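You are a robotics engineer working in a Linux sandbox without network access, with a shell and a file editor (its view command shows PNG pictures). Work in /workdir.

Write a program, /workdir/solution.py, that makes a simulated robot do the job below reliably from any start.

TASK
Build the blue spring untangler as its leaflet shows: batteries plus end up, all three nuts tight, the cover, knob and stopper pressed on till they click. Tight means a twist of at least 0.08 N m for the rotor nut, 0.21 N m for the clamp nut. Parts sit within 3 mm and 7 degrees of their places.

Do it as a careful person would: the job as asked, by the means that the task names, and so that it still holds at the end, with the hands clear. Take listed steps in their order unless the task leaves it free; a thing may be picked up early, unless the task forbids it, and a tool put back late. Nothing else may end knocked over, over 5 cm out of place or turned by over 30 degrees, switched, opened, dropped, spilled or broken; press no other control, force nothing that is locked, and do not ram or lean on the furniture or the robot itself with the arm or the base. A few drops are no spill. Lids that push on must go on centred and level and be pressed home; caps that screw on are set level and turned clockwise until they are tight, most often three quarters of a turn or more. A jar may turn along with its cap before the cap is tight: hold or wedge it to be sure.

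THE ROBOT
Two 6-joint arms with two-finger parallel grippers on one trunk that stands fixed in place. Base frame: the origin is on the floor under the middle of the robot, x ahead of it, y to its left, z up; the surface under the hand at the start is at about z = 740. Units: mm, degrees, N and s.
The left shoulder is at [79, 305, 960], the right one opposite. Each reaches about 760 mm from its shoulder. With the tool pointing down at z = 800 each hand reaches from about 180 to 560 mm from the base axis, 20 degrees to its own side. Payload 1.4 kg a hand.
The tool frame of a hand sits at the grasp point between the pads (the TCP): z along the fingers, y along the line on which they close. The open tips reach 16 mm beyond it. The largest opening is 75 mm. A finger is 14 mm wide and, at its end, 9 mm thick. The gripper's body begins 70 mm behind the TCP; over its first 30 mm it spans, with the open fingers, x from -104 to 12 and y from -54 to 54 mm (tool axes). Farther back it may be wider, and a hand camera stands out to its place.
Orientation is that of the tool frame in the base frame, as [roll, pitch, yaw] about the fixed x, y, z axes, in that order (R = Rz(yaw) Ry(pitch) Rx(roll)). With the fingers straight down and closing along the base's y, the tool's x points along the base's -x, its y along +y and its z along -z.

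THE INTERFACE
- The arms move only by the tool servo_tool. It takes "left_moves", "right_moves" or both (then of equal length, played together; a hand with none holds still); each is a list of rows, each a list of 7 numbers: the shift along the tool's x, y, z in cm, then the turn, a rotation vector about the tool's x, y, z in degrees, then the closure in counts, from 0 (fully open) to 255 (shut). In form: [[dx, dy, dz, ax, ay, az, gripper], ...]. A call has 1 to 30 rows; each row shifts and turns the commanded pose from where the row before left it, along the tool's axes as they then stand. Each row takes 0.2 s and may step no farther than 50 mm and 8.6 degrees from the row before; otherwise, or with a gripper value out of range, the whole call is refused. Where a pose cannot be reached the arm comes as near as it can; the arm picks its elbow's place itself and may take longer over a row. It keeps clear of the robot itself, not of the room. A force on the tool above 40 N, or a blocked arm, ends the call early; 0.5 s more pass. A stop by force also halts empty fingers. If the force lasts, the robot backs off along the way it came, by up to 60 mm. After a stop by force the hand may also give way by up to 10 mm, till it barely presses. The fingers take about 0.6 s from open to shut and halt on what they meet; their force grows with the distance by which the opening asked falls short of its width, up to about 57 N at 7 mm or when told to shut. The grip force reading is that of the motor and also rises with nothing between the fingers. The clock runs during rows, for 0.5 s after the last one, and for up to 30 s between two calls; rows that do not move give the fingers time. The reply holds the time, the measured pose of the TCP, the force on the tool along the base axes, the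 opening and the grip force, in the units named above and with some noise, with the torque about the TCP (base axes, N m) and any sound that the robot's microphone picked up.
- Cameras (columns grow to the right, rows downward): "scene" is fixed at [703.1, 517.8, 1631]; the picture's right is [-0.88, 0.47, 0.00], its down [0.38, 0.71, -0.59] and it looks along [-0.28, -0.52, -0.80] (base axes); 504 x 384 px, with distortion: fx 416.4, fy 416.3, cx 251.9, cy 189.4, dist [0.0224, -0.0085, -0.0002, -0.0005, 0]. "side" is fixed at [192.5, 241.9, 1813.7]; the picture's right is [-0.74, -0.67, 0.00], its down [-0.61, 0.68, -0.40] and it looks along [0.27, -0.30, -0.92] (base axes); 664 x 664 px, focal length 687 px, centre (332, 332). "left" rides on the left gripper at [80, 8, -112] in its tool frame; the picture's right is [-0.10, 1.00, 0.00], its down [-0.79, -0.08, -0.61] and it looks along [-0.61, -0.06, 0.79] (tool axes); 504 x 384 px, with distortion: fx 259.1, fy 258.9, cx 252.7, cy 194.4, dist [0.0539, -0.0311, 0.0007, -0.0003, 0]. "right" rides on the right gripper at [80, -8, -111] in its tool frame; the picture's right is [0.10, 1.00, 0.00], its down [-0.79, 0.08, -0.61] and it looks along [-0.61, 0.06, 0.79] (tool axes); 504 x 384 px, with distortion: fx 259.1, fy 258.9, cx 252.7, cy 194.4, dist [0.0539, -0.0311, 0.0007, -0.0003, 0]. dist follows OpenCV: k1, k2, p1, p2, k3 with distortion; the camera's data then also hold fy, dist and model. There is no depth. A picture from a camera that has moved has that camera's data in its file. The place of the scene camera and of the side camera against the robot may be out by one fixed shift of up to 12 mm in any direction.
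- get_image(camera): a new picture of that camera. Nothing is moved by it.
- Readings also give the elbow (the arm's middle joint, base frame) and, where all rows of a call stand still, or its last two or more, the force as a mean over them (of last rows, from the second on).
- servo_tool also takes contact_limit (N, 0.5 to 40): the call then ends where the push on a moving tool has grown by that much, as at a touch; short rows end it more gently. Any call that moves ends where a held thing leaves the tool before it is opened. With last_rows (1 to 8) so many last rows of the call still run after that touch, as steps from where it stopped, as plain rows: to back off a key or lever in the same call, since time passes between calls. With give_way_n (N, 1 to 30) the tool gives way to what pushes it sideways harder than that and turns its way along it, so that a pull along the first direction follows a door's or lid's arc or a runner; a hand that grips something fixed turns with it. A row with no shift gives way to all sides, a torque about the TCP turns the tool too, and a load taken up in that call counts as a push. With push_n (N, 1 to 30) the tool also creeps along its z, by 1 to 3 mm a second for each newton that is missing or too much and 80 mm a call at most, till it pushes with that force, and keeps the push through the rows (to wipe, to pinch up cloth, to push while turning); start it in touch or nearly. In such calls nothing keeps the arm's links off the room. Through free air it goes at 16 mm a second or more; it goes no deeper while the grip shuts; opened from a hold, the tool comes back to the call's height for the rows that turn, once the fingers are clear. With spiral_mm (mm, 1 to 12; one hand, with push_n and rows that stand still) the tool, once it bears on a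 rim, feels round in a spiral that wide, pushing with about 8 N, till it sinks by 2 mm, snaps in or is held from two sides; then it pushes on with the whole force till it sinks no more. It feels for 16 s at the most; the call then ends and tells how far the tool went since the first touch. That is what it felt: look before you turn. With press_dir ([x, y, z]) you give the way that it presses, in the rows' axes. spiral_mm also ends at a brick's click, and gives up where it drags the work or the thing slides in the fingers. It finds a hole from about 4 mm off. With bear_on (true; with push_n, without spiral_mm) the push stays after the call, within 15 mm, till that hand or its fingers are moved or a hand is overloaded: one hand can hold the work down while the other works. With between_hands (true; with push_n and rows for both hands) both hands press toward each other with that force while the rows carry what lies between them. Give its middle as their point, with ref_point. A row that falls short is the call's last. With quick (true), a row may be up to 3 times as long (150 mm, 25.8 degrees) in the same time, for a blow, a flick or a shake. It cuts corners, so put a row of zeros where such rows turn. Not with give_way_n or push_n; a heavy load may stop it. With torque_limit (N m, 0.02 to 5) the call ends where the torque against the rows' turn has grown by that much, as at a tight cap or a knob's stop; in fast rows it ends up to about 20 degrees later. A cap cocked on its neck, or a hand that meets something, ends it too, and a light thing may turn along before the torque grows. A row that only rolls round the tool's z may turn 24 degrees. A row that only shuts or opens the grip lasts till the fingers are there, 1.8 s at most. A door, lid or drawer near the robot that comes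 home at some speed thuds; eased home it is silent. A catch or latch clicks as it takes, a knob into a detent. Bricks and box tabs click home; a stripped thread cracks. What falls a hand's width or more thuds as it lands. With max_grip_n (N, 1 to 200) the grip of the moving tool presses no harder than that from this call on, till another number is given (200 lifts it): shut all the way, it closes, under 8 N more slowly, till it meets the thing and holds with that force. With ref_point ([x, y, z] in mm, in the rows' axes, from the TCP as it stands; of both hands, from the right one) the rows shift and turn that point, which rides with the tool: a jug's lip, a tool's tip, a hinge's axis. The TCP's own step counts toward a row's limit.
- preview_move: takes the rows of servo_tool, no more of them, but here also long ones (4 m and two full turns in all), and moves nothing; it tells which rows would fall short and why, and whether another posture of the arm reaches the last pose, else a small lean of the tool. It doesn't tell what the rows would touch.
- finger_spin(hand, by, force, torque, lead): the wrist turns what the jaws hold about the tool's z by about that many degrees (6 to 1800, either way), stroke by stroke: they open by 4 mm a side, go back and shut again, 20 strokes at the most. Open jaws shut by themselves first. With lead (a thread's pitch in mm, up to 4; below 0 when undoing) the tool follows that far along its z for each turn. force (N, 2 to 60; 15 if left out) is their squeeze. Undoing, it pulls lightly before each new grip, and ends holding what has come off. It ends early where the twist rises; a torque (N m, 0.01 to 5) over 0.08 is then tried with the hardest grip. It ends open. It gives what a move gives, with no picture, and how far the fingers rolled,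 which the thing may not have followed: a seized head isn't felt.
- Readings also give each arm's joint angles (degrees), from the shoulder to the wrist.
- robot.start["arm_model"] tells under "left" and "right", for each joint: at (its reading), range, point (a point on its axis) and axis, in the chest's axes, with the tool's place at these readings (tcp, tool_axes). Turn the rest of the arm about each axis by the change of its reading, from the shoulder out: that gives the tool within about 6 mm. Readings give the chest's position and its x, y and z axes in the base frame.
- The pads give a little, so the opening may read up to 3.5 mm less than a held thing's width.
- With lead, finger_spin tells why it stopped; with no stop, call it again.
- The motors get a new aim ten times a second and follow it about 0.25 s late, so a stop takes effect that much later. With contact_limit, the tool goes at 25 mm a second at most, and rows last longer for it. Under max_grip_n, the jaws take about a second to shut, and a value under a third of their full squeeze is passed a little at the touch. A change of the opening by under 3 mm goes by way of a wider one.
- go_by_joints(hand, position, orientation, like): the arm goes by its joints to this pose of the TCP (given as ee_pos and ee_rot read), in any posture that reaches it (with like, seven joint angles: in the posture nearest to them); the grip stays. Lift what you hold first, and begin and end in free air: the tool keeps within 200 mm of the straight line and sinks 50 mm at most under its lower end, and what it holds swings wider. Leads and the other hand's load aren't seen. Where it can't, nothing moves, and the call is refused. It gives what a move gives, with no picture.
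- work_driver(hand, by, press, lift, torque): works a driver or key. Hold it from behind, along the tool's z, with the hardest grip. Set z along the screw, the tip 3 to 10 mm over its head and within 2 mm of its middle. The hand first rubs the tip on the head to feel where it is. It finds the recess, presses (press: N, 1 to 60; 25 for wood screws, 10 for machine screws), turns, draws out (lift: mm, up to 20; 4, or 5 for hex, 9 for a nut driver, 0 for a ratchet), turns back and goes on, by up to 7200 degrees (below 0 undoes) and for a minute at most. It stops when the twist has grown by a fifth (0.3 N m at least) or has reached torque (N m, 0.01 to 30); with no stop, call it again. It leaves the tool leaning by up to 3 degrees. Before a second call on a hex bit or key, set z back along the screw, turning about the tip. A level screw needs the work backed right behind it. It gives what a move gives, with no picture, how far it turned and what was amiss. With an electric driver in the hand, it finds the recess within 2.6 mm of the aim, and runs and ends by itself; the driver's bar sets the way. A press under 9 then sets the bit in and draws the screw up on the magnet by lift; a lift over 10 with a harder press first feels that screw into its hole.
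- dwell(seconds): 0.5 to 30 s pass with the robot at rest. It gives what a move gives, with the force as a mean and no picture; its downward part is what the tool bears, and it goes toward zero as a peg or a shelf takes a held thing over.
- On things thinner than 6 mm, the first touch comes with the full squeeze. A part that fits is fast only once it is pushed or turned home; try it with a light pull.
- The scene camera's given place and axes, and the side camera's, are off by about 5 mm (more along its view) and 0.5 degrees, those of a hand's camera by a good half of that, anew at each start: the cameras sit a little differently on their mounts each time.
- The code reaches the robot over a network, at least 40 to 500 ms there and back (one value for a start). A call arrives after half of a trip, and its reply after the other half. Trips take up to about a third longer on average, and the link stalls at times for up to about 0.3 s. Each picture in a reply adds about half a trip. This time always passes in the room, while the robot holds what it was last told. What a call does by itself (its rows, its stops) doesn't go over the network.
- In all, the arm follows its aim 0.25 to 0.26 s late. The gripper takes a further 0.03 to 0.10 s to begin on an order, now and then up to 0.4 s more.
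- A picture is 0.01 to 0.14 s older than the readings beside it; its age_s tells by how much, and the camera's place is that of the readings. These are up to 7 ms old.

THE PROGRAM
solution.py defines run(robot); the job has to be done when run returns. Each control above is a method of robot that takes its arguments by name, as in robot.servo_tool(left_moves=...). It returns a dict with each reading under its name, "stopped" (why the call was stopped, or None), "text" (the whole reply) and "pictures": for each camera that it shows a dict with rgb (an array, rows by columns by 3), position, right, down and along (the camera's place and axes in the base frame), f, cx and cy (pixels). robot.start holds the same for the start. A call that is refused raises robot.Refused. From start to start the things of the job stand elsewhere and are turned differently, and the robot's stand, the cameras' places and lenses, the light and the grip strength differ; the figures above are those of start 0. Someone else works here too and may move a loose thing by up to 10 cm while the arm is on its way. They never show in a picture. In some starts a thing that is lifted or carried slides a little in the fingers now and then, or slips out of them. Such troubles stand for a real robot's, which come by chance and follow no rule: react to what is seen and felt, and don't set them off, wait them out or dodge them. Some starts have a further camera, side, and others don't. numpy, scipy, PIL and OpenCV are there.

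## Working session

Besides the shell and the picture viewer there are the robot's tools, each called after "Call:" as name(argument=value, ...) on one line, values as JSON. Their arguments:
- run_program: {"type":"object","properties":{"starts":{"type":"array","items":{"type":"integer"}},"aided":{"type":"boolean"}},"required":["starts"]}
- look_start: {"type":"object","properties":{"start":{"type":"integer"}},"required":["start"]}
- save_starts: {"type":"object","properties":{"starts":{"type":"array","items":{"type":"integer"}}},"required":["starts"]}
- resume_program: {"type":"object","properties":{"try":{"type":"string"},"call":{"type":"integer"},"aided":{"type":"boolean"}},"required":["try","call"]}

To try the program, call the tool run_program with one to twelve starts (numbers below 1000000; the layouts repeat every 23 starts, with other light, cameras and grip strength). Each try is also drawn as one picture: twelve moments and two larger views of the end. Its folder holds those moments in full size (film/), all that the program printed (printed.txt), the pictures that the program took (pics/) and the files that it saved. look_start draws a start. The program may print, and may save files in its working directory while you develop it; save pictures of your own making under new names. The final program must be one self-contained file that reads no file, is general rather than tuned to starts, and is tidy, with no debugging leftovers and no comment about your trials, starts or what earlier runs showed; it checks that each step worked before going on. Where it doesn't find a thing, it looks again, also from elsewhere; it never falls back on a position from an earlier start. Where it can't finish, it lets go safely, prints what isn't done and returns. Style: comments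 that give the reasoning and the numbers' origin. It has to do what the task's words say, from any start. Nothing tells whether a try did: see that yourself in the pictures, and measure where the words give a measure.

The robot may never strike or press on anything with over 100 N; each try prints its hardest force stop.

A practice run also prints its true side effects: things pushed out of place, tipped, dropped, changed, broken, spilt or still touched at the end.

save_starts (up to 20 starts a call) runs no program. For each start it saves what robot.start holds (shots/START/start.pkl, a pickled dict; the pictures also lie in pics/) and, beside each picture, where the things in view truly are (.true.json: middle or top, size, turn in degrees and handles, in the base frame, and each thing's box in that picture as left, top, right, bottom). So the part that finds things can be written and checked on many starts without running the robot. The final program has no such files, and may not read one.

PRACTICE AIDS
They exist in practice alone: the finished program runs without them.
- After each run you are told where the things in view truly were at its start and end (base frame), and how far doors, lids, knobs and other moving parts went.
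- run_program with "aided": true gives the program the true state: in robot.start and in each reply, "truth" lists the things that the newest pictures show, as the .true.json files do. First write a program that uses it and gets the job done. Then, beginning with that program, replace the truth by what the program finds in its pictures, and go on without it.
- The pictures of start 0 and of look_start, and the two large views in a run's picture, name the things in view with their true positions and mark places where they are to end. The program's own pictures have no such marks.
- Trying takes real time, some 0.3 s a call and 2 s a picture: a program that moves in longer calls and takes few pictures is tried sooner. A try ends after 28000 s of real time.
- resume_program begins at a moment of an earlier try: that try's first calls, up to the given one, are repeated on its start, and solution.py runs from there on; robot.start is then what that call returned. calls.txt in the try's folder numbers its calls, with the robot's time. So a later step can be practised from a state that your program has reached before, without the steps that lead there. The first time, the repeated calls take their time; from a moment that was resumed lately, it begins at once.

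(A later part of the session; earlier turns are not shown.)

Call:
run_program(starts=[191,202,184,186,193,194,195,196,199,201,203], aided=true)

```text
start 191: the program ran to its end; ended at 3283 s after 1080 calls; force stops 0; side effects: none; picture: runs/023_start191/film.png
truly, at the start (base frame, mm): battery cell middle [673.0, 392.0, 765.0], turned 40.0 degrees; beater peg middle [280.0, 181.0, 756.0], turned 2.0 degrees; battery cell middle [558.0, 231.0, 765.0], turned -170.0 degrees; beater peg middle [587.0, -91.0, 756.0], turned 158.0 degrees; spacer ring middle [355.0, 330.0, 745.0], turned -20.0 degrees; beater rotor middle [449.0, 296.0, 748.0], turned 84.0 degrees; untangler drum middle [652.0, -199.0, 770.0], turned 113.0 degrees; outlet chute middle [313.0, -3.0, 754.0], turned 106.0 degrees; spring cup middle [587.0, 318.0, 759.0], turned -33.0 degrees; drum plate middle [541.0, -215.0, 744.0], turned -94.0 degrees; feed hopper middle [377.0, -260.0, 761.0], turned -176.0 degrees; battery cover middle [463.0, 385.0, 754.0], turned -136.0 degrees; speed knob middle [625.0, 86.0, 749.0], turned 146.0 degrees; rotor nut middle [308.0, 46.0, 749.0], turned 36.0 degrees; clamp nut middle [362.0, 212.0, 748.0], turned 104.0 degrees; clamp nut middle [328.0, 159.0, 748.0], turned -15.0 degrees
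truly, at the end (base frame, mm): battery cell middle [504.0, 157.0, 775.0], turned 24.0 degrees; beater peg middle [521.0, 72.0, 831.0], turned -43.0 degrees; battery cell middle [536.0, 159.0, 775.0], turned -105.0 degrees; beater peg middle [523.0, 40.0, 831.0], turned 169.0 degrees; spacer ring middle [522.0, 57.0, 801.0], turned -104.0 degrees; beater rotor middle [522.0, 56.0, 814.0], turned 93.0 degrees; untangler drum middle [521.0, 56.0, 826.0], turned -87.0 degrees; outlet chute middle [472.0, 53.0, 810.0], turned -86.0 degrees; spring cup middle [433.0, 50.0, 769.0], turned -86.0 degrees; drum plate middle [522.0, 56.0, 860.0], turned -86.0 degrees; feed hopper middle [522.0, 56.0, 878.0], turned 142.0 degrees; battery cover middle [520.0, 158.0, 790.0], turned -87.0 degrees; speed knob middle [435.0, 145.0, 777.0], turned -122.0 degrees; clamp nut middle [525.0, 11.0, 873.0], turned 39.0 degrees; clamp nut middle [519.0, 101.0, 873.0], turned -141.0 degrees; hopper stopper middle [522.0, 56.0, 906.0], turned -29.0 degrees
Setback: the left arm was stopped: stopped in row 5 (left hand): the arm was blocked; the commanded pose is now the measured one
The battery is in its place.
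The battery is in its place.
The speed knob has clicked home.
The battery cover has clicked home.
The spacer is in its place.
The rotor is in its place.
The rotor nut is tight: 0.11 N m or more.
The rotor nut is in its place.
The peg is in its place.
The peg is in its place.
The cup is in its place.
The drum is in its place.
The chute is in its place.
The plate is in its place.
The clamp nut is in its place.
The clamp nut is tight: 0.25 N m or more.
The clamp nut is in its place.
The clamp nut is tight: 0.25 N m or more.
The hopper is in its place.
The stopper has clicked home.
The untangler is built.
cpu 573 1080 308 MB 319

start 202: the program ran to its end; ended at 2966 s after 1035 calls; force stops 0; side effects: none; picture: runs/023_start202/film.png
truly, at the start (base frame, mm): battery cell middle [428.0, 136.0, 765.0], turned -47.0 degrees; beater peg middle [572.0, -396.0, 756.0], turned -56.0 degrees; battery cell middle [546.0, 144.0, 765.0], turned -35.0 degrees; beater peg middle [298.0, -267.0, 756.0], turned 21.0 degrees; spacer ring middle [483.0, 69.0, 745.0], turned -33.0 degrees; beater rotor middle [370.0, 23.0, 748.0], turned -177.0 degrees; untangler drum middle [583.0, -481.0, 770.0], turned -34.0 degrees; outlet chute middle [460.0, -447.0, 754.0], turned -45.0 degrees; spring cup middle [313.0, 132.0, 759.0], turned -59.0 degrees; drum plate middle [587.0, -276.0, 744.0], turned -16.0 degrees; feed hopper middle [505.0, -274.0, 761.0], turned 10.0 degrees; battery cover middle [574.0, 37.0, 754.0], turned -102.0 degrees; speed knob middle [368.0, -200.0, 749.0], turned -155.0 degrees; rotor nut middle [378.0, -123.0, 749.0], turned 79.0 degrees; clamp nut middle [616.0, -176.0, 748.0], turned -115.0 degrees; clamp nut middle [312.0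, -48.0, 748.0], turned -52.0 degrees
truly, at the end (base frame, mm): battery cell middle [556.0, -44.0, 775.0], turned -80.0 degrees; beater peg middle [535.0, -129.0, 831.0], turned 41.0 degrees; battery cell middle [523.0, -44.0, 775.0], turned -35.0 degrees; beater peg middle [533.0, -162.0, 831.0], turned -9.0 degrees; spacer ring middle [533.0, -146.0, 801.0], turned -72.0 degrees; beater rotor middle [534.0, -145.0, 814.0], turned -91.0 degrees; untangler drum middle [533.0, -147.0, 826.0], turned -91.0 degrees; outlet chute middle [484.0, -146.0, 810.0], turned -90.0 degrees; spring cup middle [444.0, -145.0, 769.0], turned -91.0 degrees; drum plate middle [534.0, -145.0, 860.0], turned 90.0 degrees; feed hopper middle [534.0, -145.0, 878.0], turned 29.0 degrees; battery cover middle [540.0, -44.0, 790.0], turned -91.0 degrees; speed knob middle [454.0, -51.0, 777.0], turned -106.0 degrees; rotor nut middle [534.0, -146.0, 824.0], turned 136.0 degrees; clamp nut middle [534.0, -191.0, 873.0], turned -116.0 degrees; clamp nut middle [534.0, -101.0, 873.0], turned -99.0 degrees
The battery is in its place.
The battery is in its place.
The speed knob has clicked home.
The battery cover has clicked home.
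The spacer is in its place.
The rotor is in its place.
The rotor nut is tight: 0.11 N m or more.
The rotor nut is in its place.
The peg is in its place.
The peg is in its place.
The cup is in its place.
The drum is in its place.
The chute is in its place.
The plate is in its place.
The clamp nut is in its place.
The clamp nut is tight: 0.24 N m or more.
The clamp nut is in its place.
The clamp nut is tight: 0.25 N m or more.
The hopper is in its place.
The stopper has clicked home.
The untangler is built.
cpu 589 1035 291 MB 303

start 184: the program ran to its end; ended at 2800 s after 1028 calls; force stops 0; side effects: none; picture: runs/023_start184/film.png
truly, at the start (base frame, mm): battery cell middle [569.0, 79.0, 765.0], turned -48.0 degrees; beater peg middle [530.0, -442.0, 756.0], turned 145.0 degrees; battery cell middle [513.0, 144.0, 765.0], turned 168.0 degrees; beater peg middle [587.0, -424.0, 756.0], turned 83.0 degrees; spacer ring middle [508.0, 216.0, 745.0], turned 103.0 degrees; beater rotor middle [367.0, 182.0, 748.0], turned 138.0 degrees; untangler drum middle [467.0, -480.0, 770.0], turned 150.0 degrees; outlet chute middle [296.0, -284.0, 754.0], turned -169.0 degrees; spring cup middle [431.0, 55.0, 759.0], turned 11.0 degrees; drum plate middle [555.0, -278.0, 744.0], turned -2.0 degrees; feed hopper middle [530.0, -334.0, 761.0], turned -129.0 degrees; battery cover middle [675.0, 185.0, 754.0], turned -142.0 degrees; speed knob middle [331.0, 103.0, 749.0], turned 79.0 degrees; rotor nut middle [723.0, -454.0, 749.0], turned -96.0 degrees; clamp nut middle [363.0, -127.0, 748.0], turned 13.0 degrees; clamp nut middle [275.0, -137.0, 748.0], turned 101.0 degrees
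truly, at the end (base frame, mm): battery cell middle [556.0, -43.0, 775.0], turned -79.0 degrees; beater peg middle [534.0, -130.0, 831.0], turned -85.0 degrees; battery cell middle [523.0, -43.0, 775.0], turned 159.0 degrees; beater peg middle [535.0, -162.0, 831.0], turned -174.0 degrees; spacer ring middle [534.0, -146.0, 801.0], turned 55.0 degrees; beater rotor middle [535.0, -146.0, 814.0], turned 90.0 degrees; untangler drum middle [531.0, -146.0, 826.0], turned -90.0 degrees; outlet chute middle [484.0, -146.0, 810.0], turned -90.0 degrees; spring cup middle [445.0, -145.0, 769.0], turned -91.0 degrees; drum plate middle [535.0, -145.0, 860.0], turned -91.0 degrees; feed hopper middle [534.0, -145.0, 878.0], turned -91.0 degrees; battery cover middle [540.0, -43.0, 790.0], turned -90.0 degrees; speed knob middle [454.0, -51.0, 777.0], turned 86.0 degrees; rotor nut middle [535.0, -145.0, 824.0], turned -54.0 degrees; clamp nut middle [535.0, -100.0, 873.0], turned -23.0 degrees; clamp nut middle [534.0, -190.0, 873.0], turned 113.0 degrees
The battery is in its place.
The battery is in its place.
The speed knob has clicked home.
The battery cover has clicked home.
The spacer is in its place.
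The rotor is in its place.
The rotor nut is tight: 0.17 N m or more.
The rotor nut is in its place.
The peg is in its place.
The peg is in its place.
The cup is in its place.
The drum is in its place.
The chute is in its place.
The plate is in its place.
The clamp nut is in its place.
The clamp nut is tight: 0.27 N m or more.
The clamp nut is in its place.
The clamp nut is tight: 0.24 N m or more.
The hopper is in its place.
The stopper has clicked home.
The untangler is built.
cpu 563 1028 292 MB 356

start 186: the program ran to its end; ended at 3585 s after 1333 calls; force stops 0; side effects: none; picture: runs/023_start186/film.png
truly, at the start (base frame, mm): battery cell middle [561.0, 133.0, 765.0], turned -85.0 degrees; beater peg middle [571.0, -413.0, 756.0], turned 75.0 degrees; battery cell middle [313.0, 110.0, 765.0], turned -9.0 degrees; beater peg middle [293.0, -452.0, 756.0], turned 176.0 degrees; spacer ring middle [368.0, -124.0, 745.0], turned -18.0 degrees; beater rotor middle [621.0, 231.0, 748.0], turned -85.0 degrees; untangler drum middle [709.0, -426.0, 770.0], turned -72.0 degrees; outlet chute middle [421.0, 51.0, 754.0], turned -68.0 degrees; spring cup middle [423.0, 153.0, 759.0], turned 35.0 degrees; drum plate middle [571.0, -289.0, 744.0], turned 89.0 degrees; feed hopper middle [326.0, -206.0, 761.0], turned 90.0 degrees; battery cover middle [562.0, 39.0, 754.0], turned -85.0 degrees; speed knob middle [302.0, -3.0, 749.0], turned -138.0 degrees; rotor nut middle [432.0, -458.0, 749.0], turned -135.0 degrees; clamp nut middle [365.0, 73.0, 748.0], turned -91.0 degrees; clamp nut middle [375.0, -5.0, 748.0], turned -35.0 degrees
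truly, at the end (base frame, mm): battery cell middle [556.0, -44.0, 775.0], turned -114.0 degrees; beater peg middle [535.0, -130.0, 831.0], turned 170.0 degrees; battery cell middle [524.0, -43.0, 775.0], turned -87.0 degrees; beater peg middle [534.0, -162.0, 831.0], turned -166.0 degrees; spacer ring middle [534.0, -145.0, 801.0], turned 43.0 degrees; beater rotor middle [534.0, -146.0, 814.0], turned -90.0 degrees; untangler drum middle [532.0, -145.0, 826.0], turned -90.0 degrees; outlet chute middle [485.0, -145.0, 810.0], turned -90.0 degrees; spring cup middle [444.0, -145.0, 769.0], turned 90.0 degrees; drum plate middle [534.0, -145.0, 860.0], turned 90.0 degrees; feed hopper middle [534.0, -145.0, 878.0], turned 13.0 degrees; battery cover middle [540.0, -43.0, 790.0], turned -89.0 degrees; speed knob middle [454.0, -51.0, 777.0], turned -123.0 degrees; rotor nut middle [535.0, -145.0, 824.0], turned -18.0 degrees; clamp nut middle [535.0, -190.0, 873.0], turned -134.0 degrees; clamp nut middle [535.0, -100.0, 873.0], turned -55.0 degrees
The battery is in its place.
The battery is in its place.
The speed knob has clicked home.
The battery cover has clicked home.
The spacer is in its place.
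The rotor is in its place.
The rotor nut is tight: 0.14 N m or more.
The rotor nut is in its place.
The peg is in its place.
The peg is in its place.
The cup is in its place.
Setback: the right arm stays 6 mm from where it is sent
The drum is in its place.
The chute is in its place.
The plate is in its place.
The clamp nut is in its place.
The clamp nut is tight: 0.28 N m or more.
The clamp nut is in its place.
The clamp nut is tight: 0.32 N m or more.
The hopper is in its place.
The stopper has clicked home.
The untangler is built.
cpu 715 1333 354 MB 325

start 193: the program ran to its end; ended at 1250 s after 374 calls; force stops 0; side effects: none; picture: runs/023_start193/film.png
truly, at the start (base frame, mm): battery cell middle [328.0, 108.0, 765.0], turned 101.0 degrees; beater peg middle [323.0, 211.0, 756.0], turned 89.0 degrees; battery cell middle [452.0, 330.0, 765.0], turned 87.0 degrees; beater peg middle [544.0, -48.0, 756.0], turned 158.0 degrees; spacer ring middle [379.0, 227.0, 745.0], turned 109.0 degrees; beater rotor middle [667.0, 399.0, 748.0], turned -108.0 degrees; untangler drum middle [658.0, -175.0, 770.0], turned 109.0 degrees; outlet chute middle [414.0, -179.0, 763.0], turned -86.0 degrees; spring cup middle [381.0, 329.0, 759.0], turned -114.0 degrees; drum plate middle [629.0, -278.0, 744.0], turned -174.0 degrees; feed hopper middle [548.0, -116.0, 761.0], turned -98.0 degrees; battery cover middle [552.0, 406.0, 754.0], turned -170.0 degrees; speed knob middle [533.0, 241.0, 749.0], turned -131.0 degrees; rotor nut middle [372.0, 119.0, 749.0], turned -168.0 degrees; clamp nut middle [366.0, 20.0, 748.0], turned 75.0 degrees; clamp nut middle [390.0, -232.0, 748.0], turned -7.0 degrees
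truly, at the end (base frame, mm): battery cell middle [556.0, 157.0, 775.0], turned 170.0 degrees; beater peg middle [323.0, 211.0, 756.0], turned 89.0 degrees; battery cell middle [309.0, -12.0, 765.0], turned 42.0 degrees; beater peg middle [544.0, -48.0, 756.0], turned 158.0 degrees; spacer ring middle [379.0, 227.0, 745.0], turned 109.0 degrees; beater rotor middle [667.0, 399.0, 748.0], turned -108.0 degrees; untangler drum middle [658.0, -175.0, 770.0], turned 109.0 degrees; outlet chute middle [414.0, -179.0, 763.0], turned -86.0 degrees; spring cup middle [350.0, 334.0, 759.0], turned -91.0 degrees; drum plate middle [629.0, -278.0, 744.0], turned -174.0 degrees; feed hopper middle [548.0, -116.0, 761.0], turned -98.0 degrees; battery cover middle [552.0, 406.0, 754.0], turned -170.0 degrees; speed knob middle [533.0, 241.0, 749.0], turned -131.0 degrees; rotor nut middle [372.0, 119.0, 749.0], turned -168.0 degrees; clamp nut middle [366.0, 20.0, 748.0], turned 75.0 degrees; clamp nut middle [390.0, -232.0, 748.0], turned -7.0 degrees
The battery is in its place.
Setback: the left arm was stopped: stopped in row 14 (left hand): the held thing left the tool; the commanded pose is now the measured one
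the battery has slipped from the fingers
Giving up: the battery would not go in
Not done: battery, speed knob, battery cover, spacer, rotor, rotor nut, peg, peg, cup, drum, chute, plate, clamp nut, clamp nut, hopper, stopper
cpu 447 374 128 MB 353

start 194: the program ran to its end; ended at 3067 s after 1065 calls; force stops 0; side effects: none; picture: runs/023_start194/film.png
truly, at the start (base frame, mm): battery cell middle [558.0, 131.0, 765.0], turned -36.0 degrees; beater peg middle [614.0, -436.0, 756.0], turned -112.0 degrees; battery cell middle [593.0, 191.0, 765.0], turned -99.0 degrees; beater peg middle [464.0, -180.0, 756.0], turned 78.0 degrees; spacer ring middle [311.0, 218.0, 745.0], turned -64.0 degrees; beater rotor middle [412.0, 188.0, 748.0], turned -146.0 degrees; untangler drum middle [646.0, -326.0, 770.0], turned 51.0 degrees; outlet chute middle [458.0, -398.0, 754.0], turned -82.0 degrees; spring cup middle [403.0, 111.0, 759.0], turned -5.0 degrees; drum plate middle [570.0, -239.0, 744.0], turned 0.0 degrees; feed hopper middle [504.0, -205.0, 758.0], turned 62.0 degrees; battery cover middle [345.0, -31.0, 754.0], turned 32.0 degrees; speed knob middle [494.0, 176.0, 749.0], turned -125.0 degrees; rotor nut middle [354.0, -121.0, 749.0], turned -109.0 degrees; clamp nut middle [291.0, -217.0, 748.0], turned -137.0 degrees; clamp nut middle [350.0, 43.0, 748.0], turned -16.0 degrees
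truly, at the end (base frame, mm): battery cell middle [556.0, 7.0, 775.0], turned -73.0 degrees; beater peg middle [534.0, -112.0, 831.0], turned -138.0 degrees; battery cell middle [523.0, 7.0, 775.0], turned -113.0 degrees; beater peg middle [534.0, -80.0, 831.0], turned 136.0 degrees; spacer ring middle [535.0, -95.0, 801.0], turned -117.0 degrees; beater rotor middle [535.0, -95.0, 814.0], turned -90.0 degrees; untangler drum middle [533.0, -96.0, 826.0], turned -90.0 degrees; outlet chute middle [484.0, -95.0, 810.0], turned -90.0 degrees; spring cup middle [444.0, -96.0, 769.0], turned -91.0 degrees; drum plate middle [535.0, -95.0, 860.0], turned 90.0 degrees; feed hopper middle [534.0, -95.0, 878.0], turned 16.0 degrees; battery cover middle [540.0, 7.0, 790.0], turned 89.0 degrees; speed knob middle [454.0, -1.0, 777.0], turned 176.0 degrees; rotor nut middle [535.0, -95.0, 824.0], turned 111.0 degrees; clamp nut middle [535.0, -140.0, 873.0], turned -74.0 degrees; clamp nut middle [535.0, -50.0, 873.0], turned -34.0 degrees
The battery is in its place.
The battery is in its place.
The speed knob has clicked home.
The battery cover has clicked home.
The spacer is in its place.
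The rotor is in its place.
The rotor nut is tight: 0.13 N m or more.
The rotor nut is in its place.
The peg is in its place.
The peg is in its place.
The cup is in its place.
The drum is in its place.
The chute is in its place.
The plate is in its place.
The clamp nut is in its place.
The clamp nut is tight: 0.25 N m or more.
The clamp nut is in its place.
The clamp nut is tight: 0.25 N m or more.
The hopper is in its place.
The stopper has clicked home.
The untangler is built.
cpu 626 1065 296 MB 315

start 195: the program ran to its end; ended at 3300 s after 1126 calls; force stops 0; side effects: none; picture: runs/023_start195/film.png
truly, at the start (base frame, mm): battery cell middle [584.0, 49.0, 765.0], turned -170.0 degrees; beater peg middle [626.0, -206.0, 756.0], turned -43.0 degrees; battery cell middle [531.0, 88.0, 765.0], turned 66.0 degrees; beater peg middle [503.0, -306.0, 756.0], turned -34.0 degrees; spacer ring middle [457.0, 215.0, 745.0], turned -32.0 degrees; beater rotor middle [525.0, 183.0, 748.0], turned 145.0 degrees; untangler drum middle [584.0, -386.0, 770.0], turned 106.0 degrees; outlet chute middle [407.0, -446.0, 754.0], turned -9.0 degrees; spring cup middle [418.0, 71.0, 759.0], turned 102.0 degrees; drum plate middle [578.0, -289.0, 744.0], turned 2.0 degrees; feed hopper middle [371.0, -294.0, 770.0], turned 116.0 degrees; battery cover middle [355.0, -124.0, 754.0], turned -15.0 degrees; speed knob middle [726.0, 212.0, 749.0], turned 10.0 degrees; rotor nut middle [515.0, -488.0, 749.0], turned -80.0 degrees; clamp nut middle [306.0, 25.0, 748.0], turned -24.0 degrees; clamp nut middle [297.0, -267.0, 748.0], turned 166.0 degrees
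truly, at the end (base frame, mm): battery cell middle [523.0, -44.0, 775.0], turned -159.0 degrees; beater peg middle [535.0, -129.0, 831.0], turned 44.0 degrees; battery cell middle [557.0, -43.0, 775.0], turned 42.0 degrees; beater peg middle [535.0, -161.0, 831.0], turned 46.0 degrees; spacer ring middle [534.0, -145.0, 801.0], turned -79.0 degrees; beater rotor middle [535.0, -145.0, 814.0], turned 90.0 degrees; untangler drum middle [533.0, -146.0, 826.0], turned -90.0 degrees; outlet chute middle [485.0, -145.0, 810.0], turned -90.0 degrees; spring cup middle [445.0, -145.0, 769.0], turned 89.0 degrees; drum plate middle [535.0, -145.0, 860.0], turned -90.0 degrees; feed hopper middle [534.0, -145.0, 878.0], turned -150.0 degrees; battery cover middle [540.0, -43.0, 790.0], turned 89.0 degrees; speed knob middle [454.0, -51.0, 777.0], turned -20.0 degrees; rotor nut middle [535.0, -145.0, 824.0], turned 32.0 degrees; clamp nut middle [535.0, -100.0, 873.0], turned -67.0 degrees; clamp nut middle [535.0, -190.0, 873.0], turned -102.0 degrees
The battery is in its place.
The battery is in its place.
The speed knob has clicked home.
The battery cover has clicked home.
The spacer is in its place.
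The rotor is in its place.
The rotor nut is tight: 0.12 N m or more.
The rotor nut is in its place.
The peg is in its place.
The peg is in its place.
The cup is in its place.
The drum is in its place.
The chute is in its place.
Setback: the plate is not where it was
The plate is in its place.
The clamp nut is in its place.
The clamp nut is tight: 0.28 N m or more.
The clamp nut is in its place.
The clamp nut is tight: 0.27 N m or more.
The hopper is in its place.
The stopper has clicked home.
The untangler is built.
cpu 571 1126 315 MB 344

start 196: the program ran to its end; ended at 2977 s after 1133 calls; force stops 0; side effects: none; picture: runs/023_start196/film.png
truly, at the start (base frame, mm): battery cell middle [541.0, 451.0, 765.0], turned 165.0 degrees; beater peg middle [296.0, 316.0, 756.0], turned -131.0 degrees; battery cell middle [598.0, 505.0, 765.0], turned -40.0 degrees; beater peg middle [347.0, 332.0, 756.0], turned 5.0 degrees; spacer ring middle [590.0, 571.0, 745.0], turned 76.0 degrees; beater rotor middle [536.0, 668.0, 748.0], turned 138.0 degrees; untangler drum middle [484.0, -59.0, 770.0], turned 40.0 degrees; outlet chute middle [378.0, -63.0, 754.0], turned 46.0 degrees; spring cup middle [616.0, 376.0, 759.0], turned -90.0 degrees; drum plate middle [579.0, 122.0, 744.0], turned 2.0 degrees; feed hopper middle [294.0, 130.0, 761.0], turned 24.0 degrees; battery cover middle [699.0, 615.0, 754.0], turned 128.0 degrees; speed knob middle [456.0, 456.0, 749.0], turned 1.0 degrees; rotor nut middle [511.0, 40.0, 749.0], turned 97.0 degrees; clamp nut middle [363.0, 273.0, 748.0], turned 128.0 degrees; clamp nut middle [356.0, 219.0, 748.0], turned -19.0 degrees
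truly, at the end (base frame, mm): battery cell middle [556.0, 358.0, 775.0], turned -149.0 degrees; beater peg middle [534.0, 239.0, 831.0], turned -161.0 degrees; battery cell middle [523.0, 357.0, 775.0], turned -82.0 degrees; beater peg middle [535.0, 271.0, 831.0], turned -106.0 degrees; spacer ring middle [534.0, 255.0, 801.0], turned 47.0 degrees; beater rotor middle [535.0, 255.0, 814.0], turned 90.0 degrees; untangler drum middle [534.0, 255.0, 826.0], turned -90.0 degrees; outlet chute middle [484.0, 255.0, 810.0], turned -90.0 degrees; spring cup middle [444.0, 254.0, 769.0], turned -90.0 degrees; drum plate middle [534.0, 255.0, 860.0], turned 90.0 degrees; feed hopper middle [534.0, 256.0, 878.0], turned 102.0 degrees; battery cover middle [540.0, 357.0, 790.0], turned 90.0 degrees; speed knob middle [454.0, 349.0, 777.0], turned 9.0 degrees; rotor nut middle [535.0, 255.0, 824.0], turned 38.0 degrees; clamp nut middle [535.0, 300.0, 873.0], turned 13.0 degrees; clamp nut middle [535.0, 210.0, 873.0], turned -72.0 degrees
The battery is in its place.
The battery is in its place.
The speed knob has clicked home.
The battery cover has clicked home.
The spacer is in its place.
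The rotor is in its place.
The rotor nut is tight: 0.10 N m or more.
The rotor nut is in its place.
The peg is in its place.
The peg is in its place.
The cup is in its place.
The drum is in its place.
The chute is in its place.
The plate is in its place.
The clamp nut is in its place.
The clamp nut is tight: 0.26 N m or more.
The clamp nut is in its place.
The clamp nut is tight: 0.25 N m or more.
The hopper is in its place.
The stopper has clicked home.
The untangler is built.
cpu 550 1133 309 MB 292

start 199: the program ran to its end; ended at 3385 s after 1103 calls; force stops 0; side effects: none; picture: runs/023_start199/film.png
truly, at the start (base frame, mm): battery cell middle [294.0, 123.0, 765.0], turned 54.0 degrees; beater peg middle [447.0, -281.0, 756.0], turned 46.0 degrees; battery cell middle [456.0, 385.0, 765.0], turned -141.0 degrees; beater peg middle [552.0, -133.0, 756.0], turned -115.0 degrees; spacer ring middle [410.0, 341.0, 745.0], turned 9.0 degrees; beater rotor middle [349.0, 326.0, 748.0], turned -179.0 degrees; untangler drum middle [565.0, -207.0, 770.0], turned 131.0 degrees; outlet chute middle [312.0, -176.0, 754.0], turned 24.0 degrees; spring cup middle [485.0, 324.0, 759.0], turned -3.0 degrees; drum plate middle [575.0, -71.0, 744.0], turned -3.0 degrees; feed hopper middle [517.0, -117.0, 757.0], turned 52.0 degrees; battery cover middle [604.0, 354.0, 754.0], turned -96.0 degrees; speed knob middle [291.0, 246.0, 749.0], turned 174.0 degrees; rotor nut middle [361.0, 63.0, 749.0], turned 147.0 degrees; clamp nut middle [313.0, 194.0, 748.0], turned 82.0 degrees; clamp nut middle [320.0, 0.0, 748.0], turned 94.0 degrees
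truly, at the end (base frame, mm): battery cell middle [557.0, 157.0, 775.0], turned -147.0 degrees; beater peg middle [535.0, 71.0, 831.0], turned 157.0 degrees; battery cell middle [523.0, 156.0, 775.0], turned -178.0 degrees; beater peg middle [535.0, 39.0, 831.0], turned -34.0 degrees; spacer ring middle [535.0, 55.0, 801.0], turned -66.0 degrees; beater rotor middle [535.0, 55.0, 814.0], turned 90.0 degrees; untangler drum middle [534.0, 55.0, 826.0], turned -91.0 degrees; outlet chute middle [485.0, 55.0, 810.0], turned -90.0 degrees; spring cup middle [445.0, 54.0, 769.0], turned -90.0 degrees; drum plate middle [534.0, 55.0, 860.0], turned 90.0 degrees; feed hopper middle [534.0, 54.0, 878.0], turned 90.0 degrees; battery cover middle [540.0, 157.0, 790.0], turned -91.0 degrees; speed knob middle [454.0, 149.0, 777.0], turned 124.0 degrees; rotor nut middle [535.0, 55.0, 824.0], turned -144.0 degrees; clamp nut middle [535.0, 10.0, 873.0], turned 36.0 degrees; clamp nut middle [535.0, 100.0, 873.0], turned 66.0 degrees
The battery is in its place.
The battery is in its place.
The speed knob has clicked home.
The battery cover has clicked home.
The spacer is in its place.
The rotor is in its place.
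The rotor nut is tight: 0.11 N m or more.
The rotor nut is in its place.
The peg is in its place.
The peg is in its place.
The cup is in its place.
The drum is in its place.
The chute is in its place.
The plate is in its place.
The clamp nut is in its place.
The clamp nut is tight: 0.28 N m or more.
The clamp nut is in its place.
The clamp nut is tight: 0.32 N m or more.
The hopper is in its place.
The stopper has clicked home.
The untangler is built.
cpu 580 1103 308 MB 273

start 201: the program ran to its end; ended at 3141 s after 1058 calls; force stops 0; side effects: none; picture: runs/023_start201/film.png
truly, at the start (base frame, mm): battery cell middle [432.0, 275.0, 765.0], turned 5.0 degrees; beater peg middle [442.0, -263.0, 765.0], turned -80.0 degrees; battery cell middle [597.0, 187.0, 765.0], turned 8.0 degrees; beater peg middle [362.0, -195.0, 756.0], turned -76.0 degrees; spacer ring middle [420.0, 57.0, 745.0], turned -57.0 degrees; beater rotor middle [745.0, 256.0, 748.0], turned 120.0 degrees; untangler drum middle [548.0, -411.0, 770.0], turned 179.0 degrees; outlet chute middle [645.0, -425.0, 754.0], turned -178.0 degrees; spring cup middle [375.0, 198.0, 759.0], turned 165.0 degrees; drum plate middle [605.0, -232.0, 744.0], turned 12.0 degrees; feed hopper middle [330.0, -322.0, 761.0], turned 151.0 degrees; battery cover middle [567.0, 81.0, 754.0], turned -99.0 degrees; speed knob middle [367.0, 101.0, 749.0], turned -102.0 degrees; rotor nut middle [411.0, -397.0, 749.0], turned 15.0 degrees; clamp nut middle [429.0, -130.0, 748.0], turned 89.0 degrees; clamp nut middle [488.0, 86.0, 748.0], turned -40.0 degrees
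truly, at the end (base frame, mm): battery cell middle [573.0, 6.0, 775.0], turned 24.0 degrees; battery cell middle [606.0, 7.0, 775.0], turned -33.0 degrees; beater peg middle [585.0, -111.0, 831.0], turned -43.0 degrees; spacer ring middle [584.0, -96.0, 801.0], turned -103.0 degrees; beater rotor middle [585.0, -96.0, 814.0], turned 90.0 degrees; untangler drum middle [582.0, -97.0, 826.0], turned -90.0 degrees; outlet chute middle [534.0, -96.0, 810.0], turned -90.0 degrees; spring cup middle [495.0, -95.0, 769.0], turned 89.0 degrees; drum plate middle [584.0, -96.0, 860.0], turned 89.0 degrees; feed hopper middle [584.0, -96.0, 878.0], turned -99.0 degrees; battery cover middle [590.0, 7.0, 790.0], turned -90.0 degrees; speed knob middle [504.0, -1.0, 777.0], turned -94.0 degrees; clamp nut middle [584.0, -140.0, 873.0], turned 46.0 degrees; clamp nut middle [585.0, -50.0, 873.0], turned -82.0 degrees; hopper stopper middle [584.0, -96.0, 906.0], turned 166.0 degrees; thumb nut middle [405.0, -650.0, 748.0], turned -90.0 degrees
The battery is in its place.
The battery is in its place.
The speed knob has clicked home.
The battery cover has clicked home.
The spacer is in its place.
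The rotor is in its place.
The rotor nut is tight: 0.12 N m or more.
The rotor nut is in its place.
The peg is in its place.
The peg is in its place.
The cup is in its place.
The drum is in its place.
The chute is in its place.
The plate is in its place.
The clamp nut is in its place.
The clamp nut is tight: 0.29 N m or more.
The clamp nut is in its place.
The clamp nut is tight: 0.26 N m or more.
The hopper is in its place.
The stopper has clicked home.
The untangler is built.
cpu 511 1058 301 MB 309

start 203: the program ran to its end; ended at 901 s after 174 calls; force stops 0; side effects: none; picture: runs/023_start203/film.png
truly, at the start (base frame, mm): battery cell middle [519.0, 159.0, 765.0], turned -132.0 degrees; beater peg middle [622.0, -231.0, 756.0], turned 27.0 degrees; battery cell middle [664.0, 259.0, 765.0], turned 117.0 degrees; beater peg middle [415.0, -345.0, 756.0], turned -44.0 degrees; spacer ring middle [386.0, 300.0, 745.0], turned 115.0 degrees; beater rotor middle [493.0, 262.0, 748.0], turned -83.0 degrees; untangler drum middle [547.0, -274.0, 770.0], turned -177.0 degrees; outlet chute middle [446.0, -413.0, 754.0], turned -150.0 degrees; spring cup middle [316.0, 206.0, 759.0], turned 76.0 degrees; drum plate middle [588.0, -181.0, 744.0], turned -6.0 degrees; feed hopper middle [671.0, -297.0, 761.0], turned 21.0 degrees; battery cover middle [601.0, 205.0, 754.0], turned -91.0 degrees; speed knob middle [580.0, 316.0, 749.0], turned 49.0 degrees; rotor nut middle [455.0, -334.0, 749.0], turned 4.0 degrees; clamp nut middle [323.0, 32.0, 748.0], turned 40.0 degrees; clamp nut middle [354.0, -57.0, 748.0], turned 157.0 degrees
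truly, at the end (base frame, mm): battery cell middle [617.0, -59.0, 753.0], turned 74.0 degrees; beater peg middle [622.0, -231.0, 756.0], turned 27.0 degrees; battery cell middle [557.0, 57.0, 775.0], turned 72.0 degrees; beater peg middle [415.0, -345.0, 756.0], turned -44.0 degrees; spacer ring middle [386.0, 300.0, 745.0], turned 115.0 degrees; beater rotor middle [493.0, 262.0, 748.0], turned -83.0 degrees; untangler drum middle [547.0, -274.0, 770.0], turned -177.0 degrees; outlet chute middle [446.0, -413.0, 754.0], turned -150.0 degrees; spring cup middle [316.0, 206.0, 759.0], turned 76.0 degrees; drum plate middle [588.0, -181.0, 744.0], turned -6.0 degrees; feed hopper middle [671.0, -297.0, 761.0], turned 21.0 degrees; battery cover middle [601.0, 205.0, 754.0], turned -91.0 degrees; speed knob middle [580.0, 316.0, 749.0], turned 49.0 degrees; rotor nut middle [455.0, -334.0, 749.0], turned 4.0 degrees; clamp nut middle [323.0, 32.0, 748.0], turned 40.0 degrees; clamp nut middle [354.0, -57.0, 748.0], turned 157.0 degrees
Setback: the left arm was stopped: stopped in row 15 (left hand): the held thing left the tool; the commanded pose is now the measured one
the battery has slipped from the fingers
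The battery is in its place.
Setback: no grip on the battery
Setback: no grip on the battery
Setback: no grip on the battery
Setback: no grip on the battery
Setback: no grip on the battery
Setback: no grip on the battery
Setback: no grip on the battery
Setback: no grip on the battery
Setback: no grip on the battery
Setback: no grip on the battery
Setback: no grip on the battery
Setback: no grip on the battery
Giving up: the battery would not go in
Not done: battery, speed knob, battery cover, spacer, rotor, rotor nut, peg, peg, cup, drum, chute, plate, clamp nut, clamp nut, hopper, stopper
cpu 560 174 66 MB 292
```

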